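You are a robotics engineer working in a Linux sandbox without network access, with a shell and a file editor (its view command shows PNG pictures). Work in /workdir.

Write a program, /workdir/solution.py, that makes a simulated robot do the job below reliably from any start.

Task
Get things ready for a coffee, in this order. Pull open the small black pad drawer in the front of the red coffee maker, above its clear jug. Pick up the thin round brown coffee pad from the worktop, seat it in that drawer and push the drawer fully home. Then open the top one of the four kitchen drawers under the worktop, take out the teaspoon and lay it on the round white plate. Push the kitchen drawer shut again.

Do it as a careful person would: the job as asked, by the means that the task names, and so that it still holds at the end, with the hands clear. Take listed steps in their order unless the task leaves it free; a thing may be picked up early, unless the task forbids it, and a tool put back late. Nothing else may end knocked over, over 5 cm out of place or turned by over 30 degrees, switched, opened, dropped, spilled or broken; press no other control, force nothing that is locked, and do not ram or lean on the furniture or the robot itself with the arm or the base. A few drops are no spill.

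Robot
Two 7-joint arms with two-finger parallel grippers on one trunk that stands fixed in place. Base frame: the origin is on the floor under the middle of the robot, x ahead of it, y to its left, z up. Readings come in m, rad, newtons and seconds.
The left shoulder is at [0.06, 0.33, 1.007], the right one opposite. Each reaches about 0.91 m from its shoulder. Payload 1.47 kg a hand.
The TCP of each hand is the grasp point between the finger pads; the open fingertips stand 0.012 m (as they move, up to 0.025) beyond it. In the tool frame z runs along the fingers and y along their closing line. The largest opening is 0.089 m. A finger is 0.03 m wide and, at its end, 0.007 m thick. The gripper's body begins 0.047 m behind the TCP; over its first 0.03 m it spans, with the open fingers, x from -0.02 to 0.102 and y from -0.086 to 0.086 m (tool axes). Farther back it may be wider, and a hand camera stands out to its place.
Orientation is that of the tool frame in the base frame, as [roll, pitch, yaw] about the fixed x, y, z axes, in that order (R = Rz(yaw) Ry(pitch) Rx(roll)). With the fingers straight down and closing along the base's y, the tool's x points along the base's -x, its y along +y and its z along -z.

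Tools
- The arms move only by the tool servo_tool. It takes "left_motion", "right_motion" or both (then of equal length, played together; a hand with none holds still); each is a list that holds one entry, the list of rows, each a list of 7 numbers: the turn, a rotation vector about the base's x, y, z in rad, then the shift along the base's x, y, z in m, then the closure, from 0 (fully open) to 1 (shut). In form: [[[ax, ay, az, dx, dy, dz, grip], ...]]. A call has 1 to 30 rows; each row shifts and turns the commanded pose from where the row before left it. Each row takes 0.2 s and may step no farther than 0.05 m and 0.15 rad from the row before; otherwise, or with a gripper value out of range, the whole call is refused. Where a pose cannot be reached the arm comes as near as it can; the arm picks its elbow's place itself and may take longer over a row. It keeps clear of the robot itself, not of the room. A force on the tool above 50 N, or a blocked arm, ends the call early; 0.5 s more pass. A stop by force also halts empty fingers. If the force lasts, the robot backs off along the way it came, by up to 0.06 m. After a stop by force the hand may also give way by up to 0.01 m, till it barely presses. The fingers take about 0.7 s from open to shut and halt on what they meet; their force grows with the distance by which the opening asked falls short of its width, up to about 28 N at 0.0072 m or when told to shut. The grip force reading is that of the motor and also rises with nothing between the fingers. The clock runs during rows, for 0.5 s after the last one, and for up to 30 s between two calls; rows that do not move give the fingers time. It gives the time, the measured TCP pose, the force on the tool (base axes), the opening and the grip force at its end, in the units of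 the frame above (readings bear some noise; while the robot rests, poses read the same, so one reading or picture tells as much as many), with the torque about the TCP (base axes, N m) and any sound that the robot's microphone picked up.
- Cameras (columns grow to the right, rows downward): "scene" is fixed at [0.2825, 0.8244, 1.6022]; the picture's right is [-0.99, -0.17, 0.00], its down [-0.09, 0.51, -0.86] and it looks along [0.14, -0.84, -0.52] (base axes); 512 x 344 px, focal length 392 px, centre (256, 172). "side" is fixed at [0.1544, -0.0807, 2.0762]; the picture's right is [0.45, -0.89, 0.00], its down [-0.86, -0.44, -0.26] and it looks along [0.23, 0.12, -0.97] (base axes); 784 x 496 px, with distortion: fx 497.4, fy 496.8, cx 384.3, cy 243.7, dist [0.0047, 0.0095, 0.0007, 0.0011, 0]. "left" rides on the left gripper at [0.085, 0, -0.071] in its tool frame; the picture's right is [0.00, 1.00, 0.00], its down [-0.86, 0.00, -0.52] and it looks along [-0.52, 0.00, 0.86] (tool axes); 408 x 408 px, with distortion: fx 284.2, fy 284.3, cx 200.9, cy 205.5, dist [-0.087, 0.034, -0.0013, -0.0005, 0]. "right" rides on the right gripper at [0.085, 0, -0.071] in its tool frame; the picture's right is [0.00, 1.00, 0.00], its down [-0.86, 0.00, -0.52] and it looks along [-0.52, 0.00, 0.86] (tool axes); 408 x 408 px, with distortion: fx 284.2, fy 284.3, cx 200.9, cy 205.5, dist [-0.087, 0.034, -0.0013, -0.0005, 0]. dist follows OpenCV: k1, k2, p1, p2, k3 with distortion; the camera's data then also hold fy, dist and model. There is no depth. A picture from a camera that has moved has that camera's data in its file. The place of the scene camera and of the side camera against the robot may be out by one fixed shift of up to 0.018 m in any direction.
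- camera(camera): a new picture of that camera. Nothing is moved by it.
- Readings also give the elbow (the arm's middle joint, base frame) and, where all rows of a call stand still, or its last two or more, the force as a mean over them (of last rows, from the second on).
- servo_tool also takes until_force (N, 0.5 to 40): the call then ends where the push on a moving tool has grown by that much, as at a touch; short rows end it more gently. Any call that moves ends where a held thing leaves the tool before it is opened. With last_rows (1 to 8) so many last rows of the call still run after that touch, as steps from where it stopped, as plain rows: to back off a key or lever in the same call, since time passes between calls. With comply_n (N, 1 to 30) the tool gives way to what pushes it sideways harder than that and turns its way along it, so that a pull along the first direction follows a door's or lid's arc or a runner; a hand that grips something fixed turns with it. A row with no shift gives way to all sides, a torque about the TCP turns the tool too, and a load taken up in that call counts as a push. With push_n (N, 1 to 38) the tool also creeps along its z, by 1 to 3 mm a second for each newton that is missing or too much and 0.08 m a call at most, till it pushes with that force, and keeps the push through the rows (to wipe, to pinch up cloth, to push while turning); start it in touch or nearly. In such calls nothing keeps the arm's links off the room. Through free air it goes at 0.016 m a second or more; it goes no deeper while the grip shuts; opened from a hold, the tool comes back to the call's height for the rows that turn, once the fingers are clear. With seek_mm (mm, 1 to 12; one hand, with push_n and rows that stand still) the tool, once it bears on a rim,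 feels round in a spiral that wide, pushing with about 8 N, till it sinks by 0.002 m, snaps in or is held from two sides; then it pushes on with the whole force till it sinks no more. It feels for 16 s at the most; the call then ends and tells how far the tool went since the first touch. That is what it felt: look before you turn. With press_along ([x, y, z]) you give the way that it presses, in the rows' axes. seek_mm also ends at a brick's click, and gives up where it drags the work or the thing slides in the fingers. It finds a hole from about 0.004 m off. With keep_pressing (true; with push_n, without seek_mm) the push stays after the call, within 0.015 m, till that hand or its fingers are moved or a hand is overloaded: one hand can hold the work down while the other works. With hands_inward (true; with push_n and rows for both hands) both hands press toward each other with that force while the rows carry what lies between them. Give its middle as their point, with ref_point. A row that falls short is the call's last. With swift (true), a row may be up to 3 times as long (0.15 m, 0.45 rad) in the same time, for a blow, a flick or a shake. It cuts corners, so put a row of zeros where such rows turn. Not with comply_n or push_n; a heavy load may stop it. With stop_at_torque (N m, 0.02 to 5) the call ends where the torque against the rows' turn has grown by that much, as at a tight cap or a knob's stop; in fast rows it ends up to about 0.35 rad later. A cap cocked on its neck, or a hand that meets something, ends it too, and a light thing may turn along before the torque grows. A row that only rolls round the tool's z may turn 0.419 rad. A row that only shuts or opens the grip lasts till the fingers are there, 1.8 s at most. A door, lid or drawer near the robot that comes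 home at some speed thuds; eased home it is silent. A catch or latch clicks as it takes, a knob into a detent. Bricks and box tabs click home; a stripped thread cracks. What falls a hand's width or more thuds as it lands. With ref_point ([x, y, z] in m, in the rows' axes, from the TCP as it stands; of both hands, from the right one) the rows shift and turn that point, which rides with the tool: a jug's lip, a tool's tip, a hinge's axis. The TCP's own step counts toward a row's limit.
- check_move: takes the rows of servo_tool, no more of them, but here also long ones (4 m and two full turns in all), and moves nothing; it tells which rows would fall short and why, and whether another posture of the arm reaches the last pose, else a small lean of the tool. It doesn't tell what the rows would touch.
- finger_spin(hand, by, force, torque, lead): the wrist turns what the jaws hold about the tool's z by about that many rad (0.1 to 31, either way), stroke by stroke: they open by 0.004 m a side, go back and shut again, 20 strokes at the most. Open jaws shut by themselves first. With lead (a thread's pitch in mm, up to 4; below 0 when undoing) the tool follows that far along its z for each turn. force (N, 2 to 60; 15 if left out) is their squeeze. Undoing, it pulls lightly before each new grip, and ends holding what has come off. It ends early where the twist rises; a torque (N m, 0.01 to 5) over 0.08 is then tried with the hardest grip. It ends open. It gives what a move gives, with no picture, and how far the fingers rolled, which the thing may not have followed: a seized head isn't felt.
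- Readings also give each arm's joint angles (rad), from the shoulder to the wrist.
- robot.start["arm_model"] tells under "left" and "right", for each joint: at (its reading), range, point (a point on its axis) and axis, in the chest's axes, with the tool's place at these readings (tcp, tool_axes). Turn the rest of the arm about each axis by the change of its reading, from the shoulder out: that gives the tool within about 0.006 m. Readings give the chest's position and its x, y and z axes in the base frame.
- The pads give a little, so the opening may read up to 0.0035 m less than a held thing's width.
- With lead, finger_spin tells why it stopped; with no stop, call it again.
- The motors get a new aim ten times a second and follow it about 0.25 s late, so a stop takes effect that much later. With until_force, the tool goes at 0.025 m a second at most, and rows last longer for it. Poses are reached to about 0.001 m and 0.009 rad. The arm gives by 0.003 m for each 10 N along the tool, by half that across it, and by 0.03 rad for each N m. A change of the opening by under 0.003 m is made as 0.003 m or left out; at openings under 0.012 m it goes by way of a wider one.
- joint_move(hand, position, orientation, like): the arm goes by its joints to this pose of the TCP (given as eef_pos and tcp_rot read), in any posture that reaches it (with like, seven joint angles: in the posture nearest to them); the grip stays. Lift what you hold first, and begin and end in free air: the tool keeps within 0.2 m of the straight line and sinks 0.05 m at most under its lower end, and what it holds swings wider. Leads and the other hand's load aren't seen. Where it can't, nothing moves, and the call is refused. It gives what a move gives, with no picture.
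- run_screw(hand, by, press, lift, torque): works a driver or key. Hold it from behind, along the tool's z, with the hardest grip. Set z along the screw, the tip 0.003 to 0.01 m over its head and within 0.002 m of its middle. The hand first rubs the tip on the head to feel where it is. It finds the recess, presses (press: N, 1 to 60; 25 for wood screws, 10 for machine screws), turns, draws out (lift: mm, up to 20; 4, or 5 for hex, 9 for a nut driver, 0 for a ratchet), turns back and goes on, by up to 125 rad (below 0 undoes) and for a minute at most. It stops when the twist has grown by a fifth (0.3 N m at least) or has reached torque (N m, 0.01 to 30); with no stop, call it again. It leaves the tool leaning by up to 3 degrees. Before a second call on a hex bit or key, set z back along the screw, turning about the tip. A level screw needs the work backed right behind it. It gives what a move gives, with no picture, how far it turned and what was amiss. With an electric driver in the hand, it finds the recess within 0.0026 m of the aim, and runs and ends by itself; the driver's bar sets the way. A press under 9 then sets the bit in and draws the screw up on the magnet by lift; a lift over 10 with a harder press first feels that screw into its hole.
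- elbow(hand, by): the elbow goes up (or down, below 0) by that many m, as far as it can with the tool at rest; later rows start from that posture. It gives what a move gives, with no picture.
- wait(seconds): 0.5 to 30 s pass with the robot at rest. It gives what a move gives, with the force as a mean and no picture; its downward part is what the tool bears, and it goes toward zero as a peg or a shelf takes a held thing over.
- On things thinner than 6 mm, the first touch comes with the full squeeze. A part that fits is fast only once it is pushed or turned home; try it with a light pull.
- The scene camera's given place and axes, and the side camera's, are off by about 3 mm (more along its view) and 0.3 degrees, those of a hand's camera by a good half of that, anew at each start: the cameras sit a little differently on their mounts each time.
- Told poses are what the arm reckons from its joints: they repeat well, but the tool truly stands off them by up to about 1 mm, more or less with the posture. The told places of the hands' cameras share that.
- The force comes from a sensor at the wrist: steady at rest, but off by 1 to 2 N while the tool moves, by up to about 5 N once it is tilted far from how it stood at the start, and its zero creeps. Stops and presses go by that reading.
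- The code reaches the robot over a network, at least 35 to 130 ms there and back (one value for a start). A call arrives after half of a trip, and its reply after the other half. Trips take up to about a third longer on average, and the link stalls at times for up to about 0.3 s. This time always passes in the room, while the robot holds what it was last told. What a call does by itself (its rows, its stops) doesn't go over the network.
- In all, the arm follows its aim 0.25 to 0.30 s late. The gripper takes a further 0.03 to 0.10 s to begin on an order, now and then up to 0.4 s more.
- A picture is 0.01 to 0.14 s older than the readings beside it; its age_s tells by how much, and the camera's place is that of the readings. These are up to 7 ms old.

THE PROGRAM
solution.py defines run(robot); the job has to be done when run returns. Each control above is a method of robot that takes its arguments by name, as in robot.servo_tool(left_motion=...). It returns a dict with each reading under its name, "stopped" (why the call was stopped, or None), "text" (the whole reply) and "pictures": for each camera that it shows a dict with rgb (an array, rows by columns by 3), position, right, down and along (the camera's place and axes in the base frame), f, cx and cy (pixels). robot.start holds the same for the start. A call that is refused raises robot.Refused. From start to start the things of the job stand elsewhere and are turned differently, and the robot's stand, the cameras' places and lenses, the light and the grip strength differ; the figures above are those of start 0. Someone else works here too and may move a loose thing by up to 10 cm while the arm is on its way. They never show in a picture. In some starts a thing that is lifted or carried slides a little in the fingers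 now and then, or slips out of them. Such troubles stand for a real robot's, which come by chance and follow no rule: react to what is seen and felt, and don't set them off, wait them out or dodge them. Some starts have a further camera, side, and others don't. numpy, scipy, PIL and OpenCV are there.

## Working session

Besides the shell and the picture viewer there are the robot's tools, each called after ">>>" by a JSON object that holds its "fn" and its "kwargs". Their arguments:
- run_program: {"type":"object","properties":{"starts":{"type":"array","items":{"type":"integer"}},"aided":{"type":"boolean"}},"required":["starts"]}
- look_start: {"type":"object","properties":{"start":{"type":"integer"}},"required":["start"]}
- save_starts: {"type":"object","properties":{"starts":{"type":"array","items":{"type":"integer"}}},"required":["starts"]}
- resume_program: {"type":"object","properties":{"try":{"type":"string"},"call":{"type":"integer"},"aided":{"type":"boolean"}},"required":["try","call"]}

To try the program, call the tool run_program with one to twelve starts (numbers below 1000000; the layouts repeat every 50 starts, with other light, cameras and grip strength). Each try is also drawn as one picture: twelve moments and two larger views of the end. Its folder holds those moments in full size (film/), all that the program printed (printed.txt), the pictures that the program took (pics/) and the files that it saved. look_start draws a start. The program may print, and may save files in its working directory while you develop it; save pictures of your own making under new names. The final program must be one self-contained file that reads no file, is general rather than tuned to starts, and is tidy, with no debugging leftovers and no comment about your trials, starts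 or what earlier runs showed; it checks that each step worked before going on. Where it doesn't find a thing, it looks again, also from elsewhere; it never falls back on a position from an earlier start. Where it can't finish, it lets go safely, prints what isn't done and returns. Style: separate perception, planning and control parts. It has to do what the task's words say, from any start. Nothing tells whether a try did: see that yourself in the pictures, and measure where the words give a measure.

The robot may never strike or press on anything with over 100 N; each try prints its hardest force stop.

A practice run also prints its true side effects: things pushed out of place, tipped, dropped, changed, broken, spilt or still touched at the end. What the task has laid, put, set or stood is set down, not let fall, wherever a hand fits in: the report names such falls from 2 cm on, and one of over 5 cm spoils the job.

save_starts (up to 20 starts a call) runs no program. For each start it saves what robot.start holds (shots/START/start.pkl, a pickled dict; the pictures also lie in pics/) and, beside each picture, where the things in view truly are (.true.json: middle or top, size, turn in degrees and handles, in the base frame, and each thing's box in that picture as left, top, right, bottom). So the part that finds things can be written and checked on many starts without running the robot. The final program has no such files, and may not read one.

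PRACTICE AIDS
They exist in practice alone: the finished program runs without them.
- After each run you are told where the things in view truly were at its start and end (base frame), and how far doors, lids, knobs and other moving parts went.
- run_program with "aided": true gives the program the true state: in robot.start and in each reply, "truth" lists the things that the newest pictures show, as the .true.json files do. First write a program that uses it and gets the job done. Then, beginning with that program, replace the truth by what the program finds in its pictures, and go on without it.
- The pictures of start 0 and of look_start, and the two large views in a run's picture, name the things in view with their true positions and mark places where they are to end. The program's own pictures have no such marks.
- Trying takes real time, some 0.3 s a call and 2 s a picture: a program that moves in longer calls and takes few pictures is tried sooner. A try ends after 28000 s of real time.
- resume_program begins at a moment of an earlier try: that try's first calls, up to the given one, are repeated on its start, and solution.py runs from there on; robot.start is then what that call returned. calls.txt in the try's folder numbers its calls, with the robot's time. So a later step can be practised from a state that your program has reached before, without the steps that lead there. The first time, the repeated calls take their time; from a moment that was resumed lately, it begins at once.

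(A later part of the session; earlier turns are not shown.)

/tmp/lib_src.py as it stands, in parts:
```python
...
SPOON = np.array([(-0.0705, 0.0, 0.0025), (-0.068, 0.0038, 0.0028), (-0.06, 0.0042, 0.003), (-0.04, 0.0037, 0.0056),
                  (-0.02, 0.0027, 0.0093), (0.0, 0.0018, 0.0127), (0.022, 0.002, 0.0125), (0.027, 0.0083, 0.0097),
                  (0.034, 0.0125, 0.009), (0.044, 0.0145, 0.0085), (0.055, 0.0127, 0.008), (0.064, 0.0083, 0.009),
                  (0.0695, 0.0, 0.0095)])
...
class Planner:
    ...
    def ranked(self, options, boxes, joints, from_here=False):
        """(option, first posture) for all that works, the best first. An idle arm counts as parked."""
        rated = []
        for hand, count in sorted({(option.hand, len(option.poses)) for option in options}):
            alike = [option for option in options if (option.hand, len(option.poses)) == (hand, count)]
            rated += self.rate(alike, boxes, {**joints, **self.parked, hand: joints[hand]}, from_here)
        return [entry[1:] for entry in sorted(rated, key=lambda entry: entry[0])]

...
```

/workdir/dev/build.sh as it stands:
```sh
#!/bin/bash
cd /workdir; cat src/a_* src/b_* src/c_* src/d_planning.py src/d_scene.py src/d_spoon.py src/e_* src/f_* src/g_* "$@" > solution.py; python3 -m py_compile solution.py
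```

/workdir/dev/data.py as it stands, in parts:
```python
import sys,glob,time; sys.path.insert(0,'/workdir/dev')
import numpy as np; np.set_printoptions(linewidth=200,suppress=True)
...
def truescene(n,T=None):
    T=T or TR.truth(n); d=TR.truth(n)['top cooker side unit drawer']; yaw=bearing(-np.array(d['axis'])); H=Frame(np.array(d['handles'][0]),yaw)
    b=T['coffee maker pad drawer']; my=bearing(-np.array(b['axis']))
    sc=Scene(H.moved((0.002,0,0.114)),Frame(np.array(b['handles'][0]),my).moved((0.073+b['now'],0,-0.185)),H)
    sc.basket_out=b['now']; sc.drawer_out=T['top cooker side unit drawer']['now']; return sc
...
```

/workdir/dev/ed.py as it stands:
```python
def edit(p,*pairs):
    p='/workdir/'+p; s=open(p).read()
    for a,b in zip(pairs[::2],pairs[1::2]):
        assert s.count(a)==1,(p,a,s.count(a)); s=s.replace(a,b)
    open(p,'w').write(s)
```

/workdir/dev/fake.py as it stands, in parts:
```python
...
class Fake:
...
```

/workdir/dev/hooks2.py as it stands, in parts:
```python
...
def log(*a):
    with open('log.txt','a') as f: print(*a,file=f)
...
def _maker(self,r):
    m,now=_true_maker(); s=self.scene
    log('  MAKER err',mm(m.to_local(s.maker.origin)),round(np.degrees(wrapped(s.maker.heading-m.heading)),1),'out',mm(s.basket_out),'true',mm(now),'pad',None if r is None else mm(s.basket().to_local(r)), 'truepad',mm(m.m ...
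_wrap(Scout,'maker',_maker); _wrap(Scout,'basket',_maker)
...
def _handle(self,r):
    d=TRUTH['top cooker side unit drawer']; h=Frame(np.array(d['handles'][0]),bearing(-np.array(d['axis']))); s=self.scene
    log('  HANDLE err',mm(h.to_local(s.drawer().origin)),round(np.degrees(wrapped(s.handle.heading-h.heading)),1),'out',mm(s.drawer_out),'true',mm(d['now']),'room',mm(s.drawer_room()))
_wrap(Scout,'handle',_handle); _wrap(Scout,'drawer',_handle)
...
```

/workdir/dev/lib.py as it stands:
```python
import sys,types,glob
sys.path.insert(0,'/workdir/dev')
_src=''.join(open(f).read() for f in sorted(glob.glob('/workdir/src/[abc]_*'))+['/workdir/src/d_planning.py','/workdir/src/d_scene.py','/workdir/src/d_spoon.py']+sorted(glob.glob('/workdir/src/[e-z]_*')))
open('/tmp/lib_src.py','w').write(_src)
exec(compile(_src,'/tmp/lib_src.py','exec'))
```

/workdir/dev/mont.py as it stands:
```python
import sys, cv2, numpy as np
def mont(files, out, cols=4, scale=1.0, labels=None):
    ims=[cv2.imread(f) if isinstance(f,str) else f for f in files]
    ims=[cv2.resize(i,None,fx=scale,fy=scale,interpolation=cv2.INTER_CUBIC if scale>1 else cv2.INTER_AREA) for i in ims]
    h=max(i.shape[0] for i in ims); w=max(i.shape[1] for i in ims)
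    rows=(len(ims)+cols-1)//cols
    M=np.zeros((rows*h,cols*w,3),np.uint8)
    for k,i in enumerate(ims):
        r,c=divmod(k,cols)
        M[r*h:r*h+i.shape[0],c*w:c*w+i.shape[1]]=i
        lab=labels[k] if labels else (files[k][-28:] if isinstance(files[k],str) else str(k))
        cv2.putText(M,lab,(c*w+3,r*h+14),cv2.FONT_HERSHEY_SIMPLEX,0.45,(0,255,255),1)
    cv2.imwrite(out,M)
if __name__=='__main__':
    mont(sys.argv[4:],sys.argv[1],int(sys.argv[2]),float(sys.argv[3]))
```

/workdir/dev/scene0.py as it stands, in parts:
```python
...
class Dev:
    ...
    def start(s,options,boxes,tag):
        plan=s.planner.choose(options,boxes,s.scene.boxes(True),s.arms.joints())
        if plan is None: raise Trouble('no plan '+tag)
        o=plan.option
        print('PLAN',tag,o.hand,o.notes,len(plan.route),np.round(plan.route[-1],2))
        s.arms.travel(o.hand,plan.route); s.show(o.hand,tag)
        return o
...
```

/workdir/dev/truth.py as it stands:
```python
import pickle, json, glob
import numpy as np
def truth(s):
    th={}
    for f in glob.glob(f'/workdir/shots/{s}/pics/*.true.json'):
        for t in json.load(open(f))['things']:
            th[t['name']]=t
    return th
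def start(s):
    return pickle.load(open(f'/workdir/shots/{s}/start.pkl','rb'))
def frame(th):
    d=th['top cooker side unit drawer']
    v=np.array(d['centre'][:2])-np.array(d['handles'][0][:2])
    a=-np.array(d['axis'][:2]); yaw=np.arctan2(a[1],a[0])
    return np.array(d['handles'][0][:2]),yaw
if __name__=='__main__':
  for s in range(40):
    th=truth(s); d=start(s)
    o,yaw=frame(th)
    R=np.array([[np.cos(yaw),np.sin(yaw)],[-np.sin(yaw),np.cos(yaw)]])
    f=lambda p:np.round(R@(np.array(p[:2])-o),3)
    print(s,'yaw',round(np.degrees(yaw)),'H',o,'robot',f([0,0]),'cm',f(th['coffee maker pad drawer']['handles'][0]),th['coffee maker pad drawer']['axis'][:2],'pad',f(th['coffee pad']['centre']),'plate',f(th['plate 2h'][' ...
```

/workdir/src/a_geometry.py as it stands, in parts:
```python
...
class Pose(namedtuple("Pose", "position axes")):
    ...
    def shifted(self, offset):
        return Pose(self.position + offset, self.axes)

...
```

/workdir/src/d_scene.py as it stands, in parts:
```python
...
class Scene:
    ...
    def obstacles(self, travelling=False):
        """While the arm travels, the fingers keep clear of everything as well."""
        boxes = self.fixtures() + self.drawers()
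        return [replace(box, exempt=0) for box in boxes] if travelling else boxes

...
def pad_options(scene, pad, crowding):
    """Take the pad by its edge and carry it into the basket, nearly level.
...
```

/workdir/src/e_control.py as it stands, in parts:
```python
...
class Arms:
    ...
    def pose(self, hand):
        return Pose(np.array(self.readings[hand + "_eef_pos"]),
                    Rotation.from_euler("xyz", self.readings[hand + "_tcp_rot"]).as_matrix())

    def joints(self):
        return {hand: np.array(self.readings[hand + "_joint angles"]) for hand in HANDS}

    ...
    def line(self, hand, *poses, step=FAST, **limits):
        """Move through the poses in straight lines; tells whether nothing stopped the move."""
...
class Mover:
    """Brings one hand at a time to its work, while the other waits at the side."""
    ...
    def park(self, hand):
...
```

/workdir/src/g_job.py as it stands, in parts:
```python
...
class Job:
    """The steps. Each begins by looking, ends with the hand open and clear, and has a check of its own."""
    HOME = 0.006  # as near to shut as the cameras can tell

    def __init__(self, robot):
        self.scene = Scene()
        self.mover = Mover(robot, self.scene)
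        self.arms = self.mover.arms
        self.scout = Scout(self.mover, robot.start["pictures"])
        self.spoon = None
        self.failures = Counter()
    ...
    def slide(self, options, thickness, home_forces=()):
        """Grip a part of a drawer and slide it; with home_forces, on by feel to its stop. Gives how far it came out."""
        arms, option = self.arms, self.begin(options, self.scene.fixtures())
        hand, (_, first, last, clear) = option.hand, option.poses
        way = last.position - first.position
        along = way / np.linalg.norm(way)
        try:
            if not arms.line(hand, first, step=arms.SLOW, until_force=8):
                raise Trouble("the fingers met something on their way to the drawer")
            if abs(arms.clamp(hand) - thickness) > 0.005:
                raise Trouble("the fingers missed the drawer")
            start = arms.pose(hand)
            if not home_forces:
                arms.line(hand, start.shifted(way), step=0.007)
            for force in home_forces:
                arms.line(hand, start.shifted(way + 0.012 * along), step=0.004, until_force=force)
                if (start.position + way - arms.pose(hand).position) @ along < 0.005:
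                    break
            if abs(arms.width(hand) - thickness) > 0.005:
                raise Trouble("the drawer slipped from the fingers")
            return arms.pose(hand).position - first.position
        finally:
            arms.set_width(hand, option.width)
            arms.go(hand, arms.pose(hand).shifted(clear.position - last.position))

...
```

View /workdir/runs/017_start14/film.png

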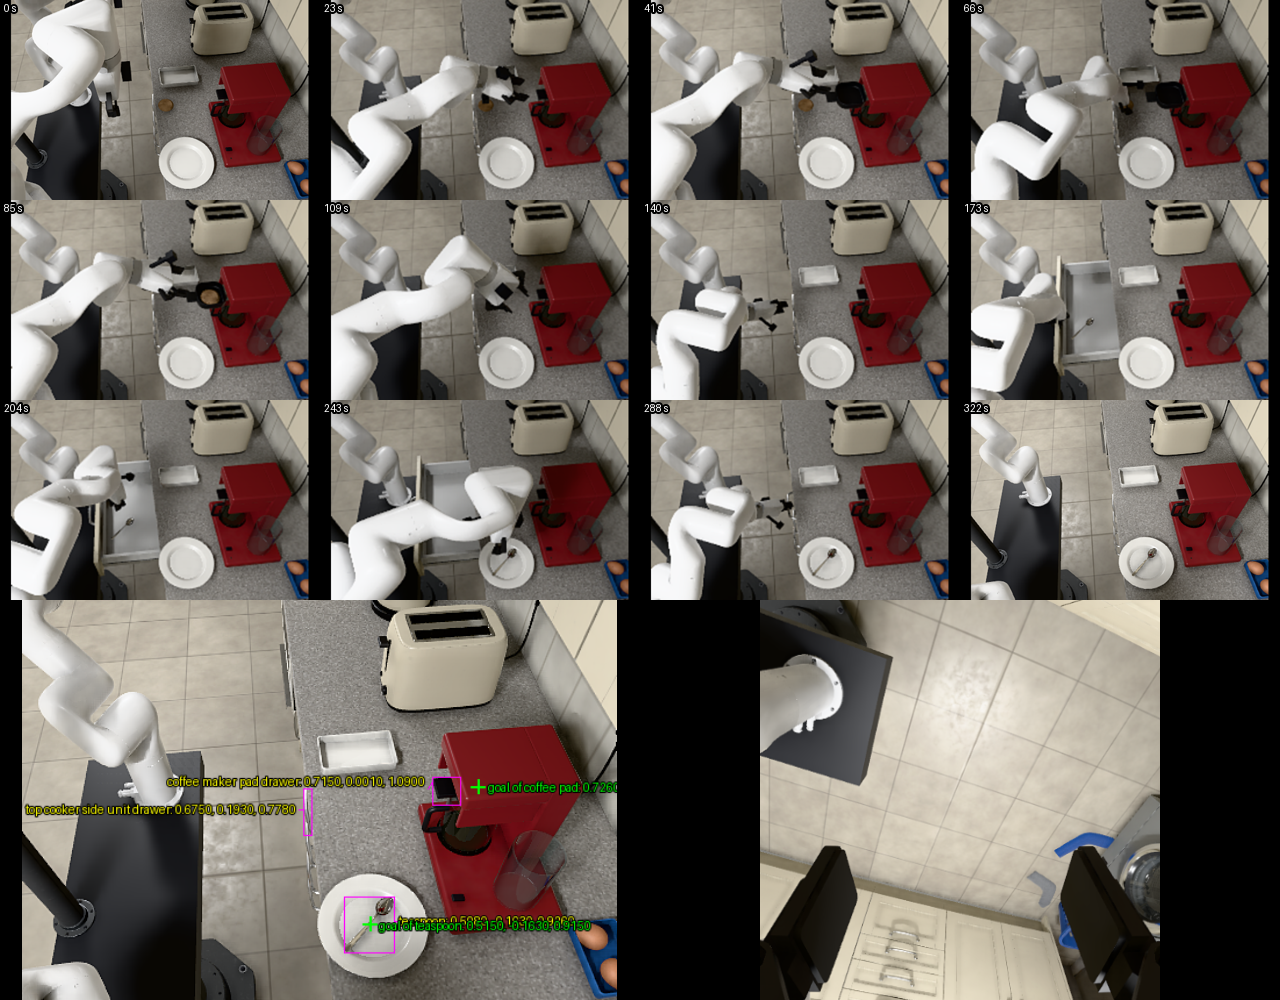

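```bash
cd /workdir && python3 - <<'E'
import sys; sys.path.insert(0,'/workdir/dev')
from ed import edit
edit('src/g_job.py','''            if not home_forces:
                arms.line(hand, start.shifted(way), step=0.007)
            for force in home_forces:
                arms.line(hand, start.shifted(way + 0.012 * along), step=0.004, until_force=force)
                if (start.position + way - arms.pose(hand).position) @ along < 0.005:
                    break
''','''            if not home_forces:
                arms.line(hand, start.shifted(way), step=0.007)
            elif np.linalg.norm(way) > 0.02:
                arms.line(hand, start.shifted(way - 0.015 * along), step=0.005, until_force=home_forces[-1])
            for force in home_forces:
                arms.line(hand, start.shifted(way + 0.012 * along), step=arms.CREEP, until_force=force)
                if (start.position + way - arms.pose(hand).position) @ along < 0.005:
                    break
''','HOME = 0.006','HOME = 0.008')
E
cat > dev/sum.sh <<'E'
#!/bin/bash
# short account of runs: dev/sum.sh 018
for d in /workdir/runs/$1_start${2:-*}; do echo "== $(basename $d): $(grep -E '^END' $d/log.txt)"; grep -E "  !|NOPLAN|CHECK False|hook|thud|left the|stopped|PLAN .* (Touch|Pinch)|SPOON" $d/log.txt | cut -c1-${W:-130}; grep -vE "^undone" $d/printed.txt | tail -8 | cut -c1-160; done
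E
chmod +x dev/sum.sh; dev/build.sh dev/hooks2.py
```

```text
(no output)
```

>>> {"fn": "run_program", "kwargs": {"starts": [5,8,16,18,19,20,21,22,23,24], "aided": true}}

```text
start 5: the program ran to its end; ended at 342 s after 218 calls; force stops 0; side effects: none; picture: runs/018_start5/film.png
truly, at the start (base frame, m): coffee maker pad drawer middle [0.714, -0.1, 1.09], slid to -0.0 (shut 0.0, open 0.115); coffee pad middle [0.496, 0.017, 0.915], turned 178.0 degrees; coffee basket top [0.725, -0.1, 1.083], turned -90.0 degrees; top cooker side unit drawer middle [0.675, 0.093, 0.778], slid to 0.0 (shut 0.0, open 0.475); plate 2h top [0.532, -0.14, 0.915], turned -92.0 degrees; coffee pad dish middle [0.55, 0.15, 0.922], turned -90.0 degrees
truly, at the end (base frame, m): coffee maker pad drawer middle [0.714, -0.099, 1.09], slid to 0.001 (shut 0.0, open 0.115); coffee pad middle [0.725, -0.097, 1.089], turned 176.0 degrees; top cooker side unit drawer middle [0.675, 0.093, 0.778], slid to 0.0 (shut 0.0, open 0.475); teaspoon middle [0.538, -0.138, 0.926], turned -152.0 degrees; plate 2h top [0.532, -0.14, 0.915], turned -92.0 degrees
truly, parts that move: coffee maker pad drawer slides from 0 (shut) to 115 (open) mm: -0 at the start, -0 to 111.1 on the way, 1 at the end; top cooker side unit drawer slides from 0 (shut) to 475 (open) mm: 0 at the start, 0 to 298.2 on the way, 0 at the end; toaster browning dial turns from 0 (shut) to 250 (open) degrees: 100 at the start, 100 to 100 on the way, 100 at the end; coffee maker switch turns from -10 (shut) to 10 (open) degrees: -10 at the start, -10 to -10 on the way, -10 at the end; coffee maker socket switch turns from -10 (shut) to 10 (open) degrees: 10 at the start, 10 to 10 on the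 way, 10 at the end; toaster cancel button slides from 0 (shut) to 2 (open) mm: -0 at the start, -0 to -0 on the way, -0 at the end; toaster lever slides from 0 (shut) to 76 (open) mm: -0 at the start, -0 to -0 on the way, -0 at the end; second cooker side unit drawer slides from 0 (shut) to 475 (open) mm: 0 at the start, 0 to 0 on the way, 0 at the end
undone []

start 8: the program ran to its end; ended at 296 s after 198 calls; force stops 0; side effects: none; picture: runs/018_start8/film.png
truly, at the start (base frame, m): coffee maker pad drawer middle [0.714, -0.05, 1.09], slid to -0.0 (shut 0.0, open 0.115); coffee pad middle [0.486, 0.077, 0.915], turned 127.0 degrees; coffee basket top [0.725, -0.05, 1.083], turned -90.0 degrees; top cooker side unit drawer middle [0.675, 0.143, 0.778], slid to 0.0 (shut 0.0, open 0.475); plate 2h top [0.507, -0.19, 0.915], turned 87.0 degrees; plate middle [0.507, -0.19, 0.921], turned 87.0 degrees; coffee pad dish middle [0.55, 0.2, 0.922], turned -90.0 degrees
truly, at the end (base frame, m): coffee maker pad drawer middle [0.719, -0.047, 1.09], slid to 0.0025 (shut 0.0, open 0.115); coffee pad middle [0.728, -0.046, 1.089], turned 126.0 degrees; top cooker side unit drawer middle [0.675, 0.143, 0.778], slid to 0.0 (shut 0.0, open 0.475); teaspoon middle [0.504, -0.187, 0.926], turned -42.0 degrees; plate 2h top [0.507, -0.19, 0.915], turned 87.0 degrees
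truly, parts that move: coffee maker pad drawer slides from 0 (shut) to 115 (open) mm: -0 at the start, -0 to 110.3 on the way, 2.5 at the end; top cooker side unit drawer slides from 0 (shut) to 475 (open) mm: 0 at the start, 0 to 299.6 on the way, 0 at the end; coffee maker switch turns from -10 (shut) to 10 (open) degrees: -10 at the start, -10 to -10 on the way, -10 at the end; coffee maker socket switch turns from -10 (shut) to 10 (open) degrees: 10 at the start, 10 to 10 on the way, 10 at the end; toaster browning dial turns from 0 (shut) to 250 (open) degrees: 100 at the start, 100 to 100 on the way, 100 at the end; toaster cancel button slides from 0 (shut) to 2 (open) mm: -0 at the start, -0 to -0 on the way, -0 at the end; toaster lever slides from 0 (shut) to 76 (open) mm: -0 at the start, -0 to -0 on the way, -0 at the end; second cooker side unit drawer slides from 0 (shut) to 475 (open) mm: 0 at the start, 0 to 0 on the way, 0 at the end
undone []

start 16: the program ran to its end; ended at 395 s after 223 calls; force stops 0; side effects: none; picture: runs/018_start16/film.png
truly, at the start (base frame, m): coffee maker pad drawer middle [0.764, -0.05, 1.09], slid to -0.0 (shut 0.0, open 0.115); coffee pad middle [0.519, 0.085, 0.915], turned 168.0 degrees; coffee basket top [0.775, -0.05, 1.083], turned -90.0 degrees; top cooker side unit drawer middle [0.725, 0.143, 0.778], slid to 0.0 (shut 0.0, open 0.475); plate 2h top [0.6, -0.22, 0.915], turned 0.0 degrees
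truly, at the end (base frame, m): coffee maker pad drawer middle [0.767, -0.049, 1.09], slid to 0.0004 (shut 0.0, open 0.115); coffee pad middle [0.779, -0.047, 1.089], turned 170.0 degrees; top cooker side unit drawer middle [0.725, 0.143, 0.778], slid to 0.0 (shut 0.0, open 0.475); teaspoon middle [0.597, -0.218, 0.926], turned -45.0 degrees; plate 2h top [0.599, -0.22, 0.915], turned 0.0 degrees
truly, parts that move: coffee maker pad drawer slides from 0 (shut) to 115 (open) mm: -0 at the start, -0 to 110.6 on the way, 0.4 at the end; top cooker side unit drawer slides from 0 (shut) to 475 (open) mm: 0 at the start, 0 to 350.7 on the way, 0 at the end; coffee maker switch turns from -10 (shut) to 10 (open) degrees: -10 at the start, -10 to -10 on the way, -10 at the end; coffee maker socket switch turns from -10 (shut) to 10 (open) degrees: 10 at the start, 10 to 10 on the way, 10 at the end; toaster browning dial turns from 0 (shut) to 250 (open) degrees: 100 at the start, 100 to 100 on the way, 100 at the end; toaster lever slides from 0 (shut) to 76 (open) mm: -0 at the start, -0 to -0 on the way, -0 at the end; second cooker side unit drawer slides from 0 (shut) to 475 (open) mm: 0 at the start, 0 to 0 on the way, 0 at the end; third cooker side unit drawer slides from 0 (shut) to 475 (open) mm: 0 at the start, 0 to 0 on the way, 0 at the end
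undone []

start 18: the program ran to its end; ended at 321 s after 203 calls; force stops 0; side effects: none; picture: runs/018_start18/film.png
truly, at the start (base frame, m): coffee maker pad drawer middle [0.764, 0.0, 1.09], slid to -0.0 (shut 0.0, open 0.115); coffee pad middle [0.554, 0.129, 0.915], turned 71.0 degrees; coffee basket top [0.775, 0.0, 1.083], turned -90.0 degrees; top cooker side unit drawer middle [0.725, 0.193, 0.778], slid to 0.0 (shut 0.0, open 0.475); plate 2h top [0.574, -0.233, 0.915], turned 5.0 degrees; coffee pad dish middle [0.6, 0.25, 0.922], turned -90.0 degrees
truly, at the end (base frame, m): coffee maker pad drawer middle [0.775, 0.002, 1.09], slid to 0.0 (shut 0.0, open 0.115); coffee pad middle [0.788, 0.003, 1.089], turned 71.0 degrees; top cooker side unit drawer middle [0.725, 0.193, 0.778], slid to 0.0 (shut 0.0, open 0.475); teaspoon middle [0.577, -0.231, 0.926], turned -132.0 degrees; plate 2h top [0.574, -0.233, 0.915], turned 5.0 degrees
truly, parts that move: coffee maker pad drawer slides from 0 (shut) to 115 (open) mm: -0 at the start, -0 to 108.7 on the way, 0 at the end; top cooker side unit drawer slides from 0 (shut) to 475 (open) mm: 0 at the start, 0 to 349.6 on the way, 0 at the end; coffee maker switch turns from -10 (shut) to 10 (open) degrees: -10 at the start, -10 to -10 on the way, -10 at the end; coffee maker socket switch turns from -10 (shut) to 10 (open) degrees: 10 at the start, 10 to 10 on the way, 10 at the end; toaster browning dial turns from 0 (shut) to 250 (open) degrees: 100 at the start, 100 to 100 on the way, 100 at the end; toaster lever slides from 0 (shut) to 76 (open) mm: -0 at the start, -0 to -0 on the way, -0 at the end; second cooker side unit drawer slides from 0 (shut) to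 475 (open) mm: 0 at the start, 0 to 0 on the way, 0 at the end; middle cooker side unit cupboard door turns from 0 (shut) to 94 (open) degrees: 0 at the start, 0 to 0 on the way, 0 at the end
undone []

start 19: the program ran to its end; ended at 317 s after 202 calls; force stops 0; side effects: none; picture: runs/018_start19/film.png
truly, at the start (base frame, m): coffee maker pad drawer middle [0.814, -0.05, 1.09], slid to -0.0 (shut 0.0, open 0.115); coffee pad middle [0.566, 0.083, 0.915], turned 174.0 degrees; coffee basket top [0.825, -0.05, 1.083], turned -90.0 degrees; top cooker side unit drawer middle [0.775, 0.143, 0.778], slid to 0.0 (shut 0.0, open 0.475); plate 2h top [0.65, -0.22, 0.915], turned 0.0 degrees
truly, at the end (base frame, m): coffee maker pad drawer middle [0.824, -0.049, 1.09], slid to 0.0 (shut 0.0, open 0.115); coffee pad middle [0.835, -0.052, 1.089], turned 174.0 degrees; top cooker side unit drawer middle [0.775, 0.143, 0.778], slid to 0.0 (shut 0.0, open 0.475); teaspoon middle [0.651, -0.224, 0.926], turned 130.0 degrees; plate 2h top [0.65, -0.22, 0.915], turned 0.0 degrees
truly, parts that move: coffee maker pad drawer slides from 0 (shut) to 115 (open) mm: -0 at the start, -0 to 110.5 on the way, 0 at the end; top cooker side unit drawer slides from 0 (shut) to 475 (open) mm: 0 at the start, 0 to 398.7 on the way, 0 at the end; coffee maker switch turns from -10 (shut) to 10 (open) degrees: -10 at the start, -10 to -10 on the way, -10 at the end; coffee maker socket switch turns from -10 (shut) to 10 (open) degrees: 10 at the start, 10 to 10 on the way, 10 at the end; toaster browning dial turns from 0 (shut) to 250 (open) degrees: 100 at the start, 100 to 100 on the way, 100 at the end; toaster cancel button slides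 from 0 (shut) to 2 (open) mm: -0 at the start, -0 to -0 on the way, -0 at the end; toaster lever slides from 0 (shut) to 76 (open) mm: -0 at the start, -0 to -0 on the way, -0 at the end; second cooker side unit drawer slides from 0 (shut) to 475 (open) mm: 0 at the start, 0 to 0 on the way, 0 at the end
undone []

start 20: the program ran to its end; ended at 311 s after 196 calls; force stops 0; side effects: none; picture: runs/018_start20/film.png
truly, at the start (base frame, m): coffee maker pad drawer middle [0.764, -0.1, 1.09], slid to -0.0 (shut 0.0, open 0.115); coffee pad middle [0.606, 0.01, 0.915], turned 1.0 degrees; coffee basket top [0.775, -0.1, 1.083], turned -90.0 degrees; top cooker side unit drawer middle [0.725, 0.093, 0.778], slid to 0.0 (shut 0.0, open 0.475); plate 2h top [0.6, -0.27, 0.915], turned 0.0 degrees
truly, at the end (base frame, m): coffee maker pad drawer middle [0.767, -0.099, 1.09], slid to 0.0 (shut 0.0, open 0.115); coffee pad middle [0.779, -0.097, 1.089], turned 27.0 degrees; coffee basket top [0.779, -0.099, 1.083], turned -90.0 degrees; top cooker side unit drawer middle [0.725, 0.093, 0.778], slid to 0.0 (shut 0.0, open 0.475); teaspoon middle [0.603, -0.273, 0.926], turned 151.0 degrees; plate 2h top [0.6, -0.27, 0.915], turned 0.0 degrees
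truly, parts that move: coffee maker pad drawer slides from 0 (shut) to 115 (open) mm: -0 at the start, -0 to 111.4 on the way, 0 at the end; top cooker side unit drawer slides from 0 (shut) to 475 (open) mm: 0 at the start, 0 to 349 on the way, 0 at the end; coffee maker switch turns from -10 (shut) to 10 (open) degrees: -10 at the start, -10 to -10 on the way, -10 at the end; coffee maker socket switch turns from -10 (shut) to 10 (open) degrees: 10 at the start, 10 to 10 on the way, 10 at the end; toaster browning dial turns from 0 (shut) to 250 (open) degrees: 100 at the start, 100 to 100 on the way, 100 at the end; toaster lever slides from 0 (shut) to 76 (open) mm: -0 at the start, -0 to -0 on the way, -0 at the end; second cooker side unit drawer slides from 0 (shut) to 475 (open) mm: 0 at the start, 0 to 0 on the way, 0 at the end; third cooker side unit drawer slides from 0 (shut) to 475 (open) mm: 0 at the start, 0 to 0 on the way, 0 at the end
undone []

start 21: the program ran to its end; ended at 311 s after 197 calls; force stops 0; side effects: none; picture: runs/018_start21/film.png
truly, at the start (base frame, m): coffee maker pad drawer middle [0.714, -0.05, 1.09], slid to -0.0 (shut 0.0, open 0.115); coffee pad middle [0.572, 0.067, 0.915], turned 26.0 degrees; coffee basket top [0.725, -0.05, 1.083], turned -90.0 degrees; top cooker side unit drawer middle [0.675, 0.143, 0.778], slid to 0.0 (shut 0.0, open 0.475); plate 2h top [0.501, -0.199, 0.915], turned 91.0 degrees; plate middle [0.501, -0.199, 0.921], turned 91.0 degrees; coffee pad dish middle [0.55, 0.2, 0.922], turned -90.0 degrees
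truly, at the end (base frame, m): coffee maker pad drawer middle [0.717, -0.048, 1.09], slid to 0.0003 (shut 0.0, open 0.115); coffee pad middle [0.727, -0.047, 1.089], turned 52.0 degrees; coffee basket top [0.729, -0.048, 1.083], turned -90.0 degrees; top cooker side unit drawer middle [0.675, 0.143, 0.778], slid to 0.0 (shut 0.0, open 0.475); teaspoon middle [0.497, -0.195, 0.926], turned -35.0 degrees; plate 2h top [0.501, -0.199, 0.915], turned 91.0 degrees
truly, parts that move: coffee maker pad drawer slides from 0 (shut) to 115 (open) mm: -0 at the start, -0 to 110.2 on the way, 0.3 at the end; top cooker side unit drawer slides from 0 (shut) to 475 (open) mm: 0 at the start, 0 to 300 on the way, 0 at the end; coffee maker switch turns from -10 (shut) to 10 (open) degrees: -10 at the start, -10 to -10 on the way, -10 at the end; coffee maker socket switch turns from -10 (shut) to 10 (open) degrees: 10 at the start, 10 to 10 on the way, 10 at the end; toaster browning dial turns from 0 (shut) to 250 (open) degrees: 100 at the start, 100 to 100 on the way, 100 at the end; toaster cancel button slides from 0 (shut) to 2 (open) mm: -0 at the start, -0 to -0 on the way, -0 at the end; toaster lever slides from 0 (shut) to 76 (open) mm: -0 at the start, -0 to -0 on the way, -0 at the end; second cooker side unit drawer slides from 0 (shut) to 475 (open) mm: 0 at the start, 0 to 0 on the way, 0 at the end
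undone []

start 22: the program ran to its end; ended at 347 s after 219 calls; force stops 0; side effects: none; picture: runs/018_start22/film.png
truly, at the start (base frame, m): coffee maker pad drawer middle [0.714, -0.1, 1.09], slid to -0.0 (shut 0.0, open 0.115); coffee pad middle [0.53, 0.027, 0.915], turned 170.0 degrees; coffee basket top [0.725, -0.1, 1.083], turned -90.0 degrees; top cooker side unit drawer middle [0.675, 0.093, 0.778], slid to 0.0 (shut 0.0, open 0.475); plate 2h top [0.512, -0.17, 0.915], turned -179.0 degrees; plate middle [0.512, -0.17, 0.921], turned -179.0 degrees; coffee pad dish middle [0.55, 0.15, 0.922], turned -90.0 degrees
truly, at the end (base frame, m): coffee maker pad drawer middle [0.728, -0.101, 1.09], slid to 0.0 (shut 0.0, open 0.115); coffee pad middle [0.738, -0.1, 1.089], turned 170.0 degrees; coffee basket top [0.74, -0.101, 1.083], turned -90.0 degrees; top cooker side unit drawer middle [0.675, 0.093, 0.778], slid to 0.0 (shut 0.0, open 0.475); teaspoon middle [0.51, -0.173, 0.926], turned 50.0 degrees; plate 2h top [0.512, -0.17, 0.915], turned -179.0 degrees
truly, parts that move: coffee maker pad drawer slides from 0 (shut) to 115 (open) mm: -0 at the start, -0 to 110.1 on the way, 0 at the end; top cooker side unit drawer slides from 0 (shut) to 475 (open) mm: 0 at the start, 0 to 301.5 on the way, 0 at the end; coffee maker switch turns from -10 (shut) to 10 (open) degrees: -10 at the start, -10 to -10 on the way, -10 at the end; coffee maker socket switch turns from -10 (shut) to 10 (open) degrees: 10 at the start, 10 to 10 on the way, 10 at the end; toaster browning dial turns from 0 (shut) to 250 (open) degrees: 100 at the start, 100 to 100 on the way, 100 at the end; toaster cancel button slides from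 0 (shut) to 2 (open) mm: -0 at the start, -0 to -0 on the way, -0 at the end; toaster lever slides from 0 (shut) to 76 (open) mm: -0 at the start, -0 to -0 on the way, -0 at the end; second cooker side unit drawer slides from 0 (shut) to 475 (open) mm: 0 at the start, 0 to 0 on the way, 0 at the end
undone []

start 23: the program ran to its end; ended at 171 s after 118 calls; force stops 0; side effects: none; picture: runs/018_start23/film.png
truly, at the start (base frame, m): coffee maker pad drawer middle [0.914, 0.0, 1.09], slid to -0.0 (shut 0.0, open 0.115); coffee pad middle [0.782, 0.127, 0.915], turned -131.0 degrees; coffee basket top [0.925, 0.0, 1.083], turned -90.0 degrees; top cooker side unit drawer middle [0.875, 0.193, 0.778], slid to 0.0 (shut 0.0, open 0.475); plate 2h top [0.75, -0.17, 0.915], turned 0.0 degrees
truly, at the end (base frame, m): coffee maker pad drawer middle [0.917, 0.001, 1.09], slid to 0.0006 (shut 0.0, open 0.115); coffee pad middle [0.782, 0.127, 0.915], turned -131.0 degrees; top cooker side unit drawer middle [0.875, 0.193, 0.778], slid to 0.0 (shut 0.0, open 0.475); plate 2h top [0.75, -0.17, 0.915], turned 0.0 degrees
truly, parts that move: coffee maker pad drawer slides from 0 (shut) to 115 (open) mm: -0 at the start, -0 to 110.7 on the way, 0.6 at the end; top cooker side unit drawer slides from 0 (shut) to 475 (open) mm: 0 at the start, 0 to 0 on the way, 0 at the end; coffee maker switch turns from -10 (shut) to 10 (open) degrees: -10 at the start, -10 to -10 on the way, -10 at the end; coffee maker socket switch turns from -10 (shut) to 10 (open) degrees: 10 at the start, 10 to 10 on the way, 10 at the end; toaster browning dial turns from 0 (shut) to 250 (open) degrees: 100 at the start, 100 to 100 on the way,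 100 at the end; toaster cancel button slides from 0 (shut) to 2 (open) mm: -0 at the start, -0 to -0 on the way, -0 at the end; toaster lever slides from 0 (shut) to 76 (open) mm: -0 at the start, -0 to -0 on the way, -0 at the end
Trying to seat the coffee pad in its drawer: no hand has room and reach for it.
Trying to seat the coffee pad in its drawer: no hand has room and reach for it.
Trying to seat the coffee pad in its drawer: no hand has room and reach for it.
Trying to seat the coffee pad in its drawer: no hand has room and reach for it.
Trying to seat the coffee pad in its drawer: no hand has room and reach for it.
Trying to seat the coffee pad in its drawer: no hand has room and reach for it.
undone ['seat the coffee pad in its drawer', 'open the top kitchen drawer', 'lay the teaspoon on the plate', 'push the kitchen drawer shut']

start 24: the program ran to its end; ended at 363 s after 220 calls; force stops 0; side effects: none; picture: runs/018_start24/film.png
truly, at the start (base frame, m): coffee maker pad drawer middle [0.764, -0.1, 1.09], slid to -0.0 (shut 0.0, open 0.115); coffee pad middle [0.569, 0.023, 0.915], turned -34.0 degrees; coffee basket top [0.775, -0.1, 1.083], turned -90.0 degrees; top cooker side unit drawer middle [0.725, 0.093, 0.778], slid to 0.0 (shut 0.0, open 0.475); plate 2h top [0.556, -0.293, 0.915], turned 84.0 degrees; plate middle [0.556, -0.293, 0.921], turned 84.0 degrees
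truly, at the end (base frame, m): coffee maker pad drawer middle [0.764, -0.099, 1.09], slid to 0.0005 (shut 0.0, open 0.115); coffee pad middle [0.773, -0.097, 1.089], turned -34.0 degrees; coffee basket top [0.775, -0.099, 1.083], turned -90.0 degrees; top cooker side unit drawer middle [0.725, 0.093, 0.778], slid to 0.0 (shut 0.0, open 0.475); teaspoon middle [0.553, -0.29, 0.926], turned -61.0 degrees; plate 2h top [0.556, -0.293, 0.915], turned 84.0 degrees
truly, parts that move: coffee maker pad drawer slides from 0 (shut) to 115 (open) mm: -0 at the start, -0 to 111.1 on the way, 0.5 at the end; top cooker side unit drawer slides from 0 (shut) to 475 (open) mm: 0 at the start, 0 to 347.6 on the way, 0 at the end; coffee maker switch turns from -10 (shut) to 10 (open) degrees: -10 at the start, -10 to -10 on the way, -10 at the end; coffee maker socket switch turns from -10 (shut) to 10 (open) degrees: 10 at the start, 10 to 10 on the way, 10 at the end; toaster browning dial turns from 0 (shut) to 250 (open) degrees: 100 at the start, 100 to 100 on the way, 100 at the end; toaster lever slides from 0 (shut) to 76 (open) mm: -0 at the start, -0 to -0 on the way, -0 at the end; second cooker side unit drawer slides from 0 (shut) to 475 (open) mm: 0 at the start, 0 to 0 on the way, 0 at the end; third cooker side unit drawer slides from 0 (shut) to 475 (open) mm: 0 at the start, 0 to 0 on the way, 0 at the end
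undone []
```

```bash
cd /workdir; dev/sum.sh 018
```

```text
== 018_start16: END [] cpu 42
     slide l t 112.2 p [691, -49, 1101] F [-0.5, -2.5, 0.2] w 0.04 FELT heard: thud
  SPOON err ([-1, 0, -7], 2) spoon [47, 69, -30] yaw -28 tilt 0 out 352
  NOPLAN lay_spoon 2
  NOPLAN lay_spoon 2
  NOPLAN lay_spoon 2
  NOPLAN lay_spoon 2
  PLAN left Touch [-0.054, 0.785, 1.571] cpu 28
CHECK False
  SPOON err ([1, 0, -7], 0) spoon [-110, -78, -30] yaw -22 tilt 0 out 352
  NOPLAN lay_spoon 26
  NOPLAN lay_spoon 26
  NOPLAN lay_spoon 26
  PLAN left Pinch [-0.028, 0.262, 0.0, 3.142, 0.0] cpu 37
== 018_start18: END [] cpu 37
  SPOON err ([1, 3, -12], 1) spoon [-186, -152, -25] yaw -130 tilt 13 out 354
  PLAN right Pinch [-0.012, 0.0, 0.0, 0.0, 0.0] cpu 26
== 018_start19: END [] cpu 31
  SPOON err ([1, 0, -9], -1) spoon [-155, 90, -28] yaw 131 tilt 5 out 401
  PLAN right Pinch [-0.012, 0.0, 0.0, 0.0, 0.0] cpu 26
== 018_start20: END [] cpu 30
  SPOON err ([3, -1, -11], 1) spoon [-162, 182, -26] yaw -150 tilt 0 out 352
  PLAN right Pinch [0.005, 0.0, 0.0, 3.142, 0.0] cpu 26
== 018_start21: END [] cpu 32
     slide r t 104.9 p [638, -48, 1102] F [-0.2, 1.0, 1.5] w 0.0399 FELT heard: thud
  SPOON err ([3, -1, -6], 1) spoon [-24, -129, -31] yaw -16 tilt 0 out 303
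  PLAN right Pinch [-0.012, 0.524, 0.0, 0.0, 0.0] cpu 26
== 018_start22: END [] cpu 38
     slide r t 98.7 p [648, -101, 1102] F [-2.6, 0.4, 0.4] w 0.04  heard: thud
  SPOON err ([3, -2, -8], -2) spoon [21, -62, -29] yaw 59 tilt 5 out 302
  NOPLAN lay_spoon 2
  PLAN right Touch [-0.054, 0.0, 0.0] cpu 28
CHECK False
  SPOON err ([3, -1, -8], -2) spoon [-122, -80, -29] yaw 51 tilt 5 out 302
  PLAN right Pinch [-0.012, 0.0, 0.0, 3.142, 0.0] cpu 34
== 018_start23: END ['seat the coffee pad in its drawer', 'open the top kitchen drawer', 'lay the teaspoon on the plate', 'push the kitchen drawer shut'] cpu 44
  NOPLAN begin 224
CHECK False
  NOPLAN begin 224
CHECK False
  NOPLAN begin 224
CHECK False
  NOPLAN begin 224
CHECK False
  NOPLAN begin 224
CHECK False
  NOPLAN begin 224
CHECK False
     slide r t 155.8 p [842, 1, 1100] F [0.7, 1.6, 0.1] w 0.04 FELT heard: thud
Trying to seat the coffee pad in its drawer: no hand has room and reach for it.
Trying to seat the coffee pad in its drawer: no hand has room and reach for it.
Trying to seat the coffee pad in its drawer: no hand has room and reach for it.
Trying to seat the coffee pad in its drawer: no hand has room and reach for it.
Trying to seat the coffee pad in its drawer: no hand has room and reach for it.
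Trying to seat the coffee pad in its drawer: no hand has room and reach for it.
== 018_start24: END [] cpu 37
  SPOON err ([5, -1, -6], 2) spoon [36, -171, -31] yaw -65 tilt 13 out 348
  PLAN right Touch [-0.054, -0.349, 3.142] cpu 28
CHECK False
  SPOON err ([4, -1, -6], 0) spoon [-112, -78, -31] yaw -62 tilt 5 out 348
  PLAN right Pinch [-0.012, 0.0, 0.0, 0.0, 0.0] cpu 33
== 018_start5: END [] cpu 36
     slide l t 99.9 p [639, -98, 1102] F [0.2, -3.5, -0.2] w 0.0399 FELT heard: thud
  SPOON err ([3, 0, -9], 0) spoon [-33, 67, -28] yaw -112 tilt 5 out 299
  PLAN left Pinch [0.005, -0.524, 0.0, 3.142, 0.0] cpu 30
== 018_start8: END [] cpu 33
  SPOON err ([2, 1, -6], 0) spoon [-183, -95, -31] yaw -122 tilt 0 out 300
  PLAN right Pinch [-0.028, 0.524, 0.0, 0.0, 0.0] cpu 26
```

```bash
cd /workdir && grep -hE "MAKER|PAD |HANDLE" runs/018_start23/log.txt | head -4; grep -A9 "STEP push the pad" runs/018_start{8,22}/log.txt | grep -v view | cut -c18-150; for n in 5 8 16 18 19 20 21 22 24; do grep -hE "MAKER|HANDLE" runs/018_start$n/log.txt | sed -e 's/truepad.*//; s/pad None//; s/MAKER err//; s/HANDLE err/H/; s/room.*//' | tr -d '\n' | tr -s ' '; echo; done
cat > dev/t.py <<'E'
from data import *
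from fake import Fake
import lib
n=23; sc=truescene(n); sc.basket_out=0.108; sc.handle=None
M=Mover(Fake(n,lib.__dict__),sc); M.park('left'); M.park('right')
pad=np.array([0.782,0.127,0.91])
o=pad_options(sc,pad,lambda h:0); P=M.planner
print(len(P.ranked(o,sc.obstacles(),M.arms.joints())),len(P.ranked(o,[],M.arms.joints())))
for i,b in enumerate(sc.obstacles()): print(i,b.low,b.high,len(P.ranked(o,[b],M.arms.joints())))
E
python3 dev/t.py
```

```text
  MAKER err [2, -1, 0] 0.5 out 0 true 0 pad None truepad [-143, 127, -168] 0
  MAKER err [2, 3, 0] 0.5 out 110 true 111 pad None truepad [-32, 129, -168] 0
  PAD err [2, 1, -5] at [155, 79, 0]
  MAKER err [2, 3, 0] 0.5 out 111 true 111 pad None truepad [-32, 129, -168] 0
og.txt:STEP push the pad drawer home 1 t 83.1
og.txt-     set_width r t 85.5 p [464, -50, 1140] F [-0.6, -0.8, 0.2] w 0.0619 
og.txt-     slide r t 89.7 p [523, -50, 1104] F [-0.7, -0.9, 0.0] w 0.0619 
og.txt-     set_width r t 91.6 p [523, -50, 1104] F [0.1, -2.3, 0.7] w 0.04 
og.txt-     clamp r t 92.4 p [523, -50, 1104] F [-0.4, -2.2, 0.7] w 0.04 
og.txt-     slide r t 96.8 p [615, -50, 1105] F [-3.3, -2.5, 0.5] w 0.04 
og.txt-     slide r t 100.5 p [640, -47, 1105] F [2.2, -1.9, 0.1] w 0.04 FELT
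og.txt-     set_width r t 101.5 p [639, -46, 1105] F [-0.5, -0.8, 0.1] w 0.0624 
og.txt-     set_width r t 111.0 p [466, -117, 1225] F [-0.2, -0.5, 0.1] w 0.0888 

log.txt:STEP push the pad drawer home 1 t 81.7
log.txt-     set_width r t 84.1 p [464, -101, 1137] F [0.6, -0.2, 0.9] w 0.0621 
log.txt-     slide r t 88.2 p [523, -101, 1102] F [0.5, -0.2, 0.7] w 0.0621 
log.txt-     set_width r t 89.9 p [523, -101, 1102] F [1.2, -1.0, 0.6] w 0.04 
log.txt-     clamp r t 90.6 p [523, -101, 1102] F [1.5, -1.0, 0.6] w 0.04 
log.txt-     slide r t 95.2 p [619, -101, 1102] F [-3.8, 0.6, 0.5] w 0.04 
log.txt-     slide r t 98.7 p [648, -101, 1102] F [-2.6, 0.4, 0.4] w 0.04  heard: thud
log.txt-     set_width r t 99.7 p [650, -102, 1102] F [0.2, 0.1, 0.5] w 0.0624 
log.txt-     set_width r t 108.9 p [472, -168, 1223] F [0.3, -0.2, 0.3] w 0.089 
 [2, 2, 1] -0.1 out 0 true 0 [3, 3, 1] 0.5 out 112 true 111 [3, 3, 1] 0.5 out 112 true 111 pad [1, 1, 173] [2, 2, 2] -0.2 out 0 true 1 H [-1, -1, -1] 0.0 out 0 true 0 H [-1, -1, -1] 0.0 out 0 true 0 
 [-4, -2, 4] -0.3 out 0 true 0 [-4, 0, 4] -0.3 out 109 true 110 [-4, 0, 4] -0.3 out 109 true 110 pad [-2, 0, 173] [-5, -2, 4] -0.4 out 0 true 2 H [0, -1, 2] 0.0 out 0 true 0 H [-1, -1, 2] 0.0 out 1 true 0 
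 [0, 2, 1] 0.3 out 0 true 0 [1, 1, 1] 0.3 out 111 true 111 [1, 1, 1] 0.3 out 111 true 111 pad [0, 1, 173] [0, 2, 1] 0.4 out 0 true 0 H [0, 1, 1] 0.1 out 0 true 0 H [0, 1, 1] 0.1 out 0 true 0 
 [4, 0, 0] 0.0 out 0 true 0 [4, 0, 0] 0.0 out 108 true 109 [4, 0, 0] 0.0 out 109 true 109 pad [2, 0, 173] [3, 0, 3] -0.0 out 0 true 0 H [5, 3, -4] -0.3 out 0 true 0 H [1, 3, -4] -0.3 out 4 true 0 
 [0, -1, 0] 0.9 out 0 true 0 [0, 0, 0] 0.9 out 111 true 110 [0, 0, 0] 0.9 out 110 true 110 pad [1, -3, 173] [1, -3, -2] 0.1 out 0 true 0 H [2, -3, -1] 0.1 out 0 true 0 H [1, -3, -1] 0.1 out 0 true 0 
 [-3, 1, -1] 0.2 out 0 true 0 [-3, 2, -1] 0.2 out 106 true 111 [-3, 2, -1] 0.2 out 106 true 111 pad [1, 1, 173] [-1, 1, 2] -0.1 out 0 true 0 H [1, 1, -3] -0.0 out 0 true 0 H [3, 1, -3] -0.0 out -1 true 0 
 [1, 0, 2] 0.1 out 0 true 0 [0, 1, 2] 0.1 out 114 true 110 [1, 1, 2] 0.1 out 114 true 110 pad [-1, 1, 173] [0, 0, 2] 0.4 out 0 true 0 H [2, -1, 2] 0.0 out 0 true 0 H [2, -1, 2] 0.0 out 0 true 0 
 [0, -1, 2] 0.0 out 0 true 0 [0, 0, 2] 0.0 out 113 true 110 pad [7, 7, 173] [0, 0, 2] 0.0 out 113 true 110 pad [0, 0, 173] [0, -2, 2] -0.2 out 0 true 0 H [3, -1, 0] 0.1 out 0 true 0 H [0, -1, 0] 0.1 out 3 true 0 
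 [-3, -2, 3] 0.1 out 0 true 0 [-3, 2, 3] 0.1 out 112 true 111 [-3, 2, 3] 0.1 out 113 true 111 pad [-1, 2, 173] [-2, -2, 3] 0.4 out 0 true 0 H [0, -2, 2] 0.3 out 0 true 0 H [-3, -2, 2] 0.3 out 2 true 0 
21 109
0 (0, -3, -0.04) (1, 3, 0) 107
1 (0, -3, 0) (1, 3, 0.035) 52
2 (0.25, -3, 0.53) (1, 3, 2) 142
3 (-0.0745, -0.2, 0.0) (0.135, 0.0837, 0.03) 115
4 (-0.057, -0.075, 0.161) (0.135, 0.075, 0.25) 129
5 (-0.095, -0.05, 0.03) (0.06, 0.05, 0.137) 123
6 (0.0, -0.19, 0.03) (0.135, 0.075, 0.2) 145
7 (0.19, -3, 0) (1, np.float64(-0.493), 0.26) 149
8 (0.19, np.float64(0.10699999999999998), 0) (1, 3, 0.26) 142
9 (-0.015, -3, -1) (1, 3, 0) 119
10 (-0.09, -0.049, 0.16799999999999998) (0.049, 0.049, 0.2) 39
```

```bash
cd /workdir && grep -A44 "STEP seat the coffee pad in its drawer 1" runs/018_start22/log.txt | cut -c1-160; ls runs/018_start22/*.pkl | head -20 | xargs -n1 basename | tr '\n' ' '
```

```text
STEP seat the coffee pad in its drawer 1 t 39.4
   view 08_pad.pkl right
  PAD err [0, 0, -7] at [99, 58, 0]
     set_width r t 57.4 p [533, 27, 1013] F [0.1, 0.2, 0.5] w 0.0819 
  PLAN right tuple [0.002, 0.436, 3.142] cpu 16
   view 09_padahead.pkl right
  PADAHEAD err [0, -1, -7]
     feel r t 62.6 p [533, 26, 930] F [0.4, -0.6, 1.3] w 0.0819 FELT
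     set_width r t 65.2 p [533, 26, 935] F [0.3, -0.2, 0.3] w 0.0653 
     seat_pad r t 67.0 p [533, 26, 1012] F [0.1, 0.0, 0.3] w 0.0653 
     seat_pad r t 70.3 p [616, -101, 1156] F [0.0, -0.3, 0.4] w 0.0653 
     feel r t 73.4 p [616, -101, 1124] F [0.4, -0.2, 0.1] w 0.0653 
     set_width r t 74.4 p [616, -101, 1123] F [0.4, 0.0, 0.4] w 0.073 
     set_width r t 75.3 p [616, -101, 1123] F [0.3, 0.0, 0.3] w 0.064 
     set_width r t 80.9 p [511, -102, 1185] F [0.6, 0.2, 0.6] w 0.089 
   view 10_basket.pkl right
  MAKER err [0, 0, 2] 0.0 out 113 true 110 pad [0, 0, 173] truepad [-3, 1, 6] 0
CHECK True
STEP push the pad drawer home 1 t 81.7
     set_width r t 84.1 p [464, -101, 1137] F [0.6, -0.2, 0.9] w 0.0621 
     slide r t 88.2 p [523, -101, 1102] F [0.5, -0.2, 0.7] w 0.0621 
     set_width r t 89.9 p [523, -101, 1102] F [1.2, -1.0, 0.6] w 0.04 
     clamp r t 90.6 p [523, -101, 1102] F [1.5, -1.0, 0.6] w 0.04 
     slide r t 95.2 p [619, -101, 1102] F [-3.8, 0.6, 0.5] w 0.04 
     slide r t 98.7 p [648, -101, 1102] F [-2.6, 0.4, 0.4] w 0.04  heard: thud
     set_width r t 99.7 p [650, -102, 1102] F [0.2, 0.1, 0.5] w 0.0624 
     set_width r t 108.9 p [472, -168, 1223] F [0.3, -0.2, 0.3] w 0.089 
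   view 11_maker.pkl right
   view 12_maker.pkl right
  MAKER err [0, -2, 2] -0.2 out 0 true 0 pad None truepad [-2, 0, 6] 0
CHECK True
STEP open the top kitchen drawer 1 t 112.0
   view 13_handleviews.pkl right
   view 14_handleviews.pkl right
  HANDLE err [3, -1, 0] 0.1 out 0 true 0 room 302
     set_width r t 126.5 p [368, 67, 826] F [0.1, 0.1, 0.8] w 0.0397 
     slide r t 130.7 p [427, 91, 798] F [0.2, -0.2, 0.9] w 0.0397 
     set_width r t 131.8 p [426, 91, 796] F [-1.9, 0.0, 0.2] w 0.0112 
     clamp r t 132.6 p [426, 91, 796] F [-2.7, -0.3, -0.8] w 0.0112 
     slide r t 137.4 p [282, 91, 797] F [0.3, 0.1, -4.2] w 0.0112 
     set_width r t 139.1 p [282, 91, 797] F [0.3, -0.3, 0.6] w 0.04 
     set_width r t 150.2 p [335, 92, 955] F [-0.2, 0.0, 0.4] w 0.0448 
     slide r t 154.8 p [336, 92, 874] F [0.4, -0.3, 0.2] w 0.0448 
     set_width r t 156.5 p [335, 92, 874] F [-0.4, -0.7, 1.5] w 0.0179 
     clamp r t 157.2 p [335, 92, 874] F [-0.4, -0.7, 1.4] w 0.0179 
01_worktop.pkl 02_worktop.pkl 03_worktop.pkl 04_worktop.pkl 05_maker.pkl 06_maker.pkl 07_basket.pkl 08_pad.pkl 09_padahead.pkl 10_basket.pkl 11_maker.pkl 12_maker.pkl 13_handleviews.pkl 14_handleviews.pkl 15_plate.pkl 16_spoonindrawer.pkl 17_spoonindrawer.pkl 18_spoonnear.pkl 19_plate.pkl 20_spoonnear.pkl 
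```

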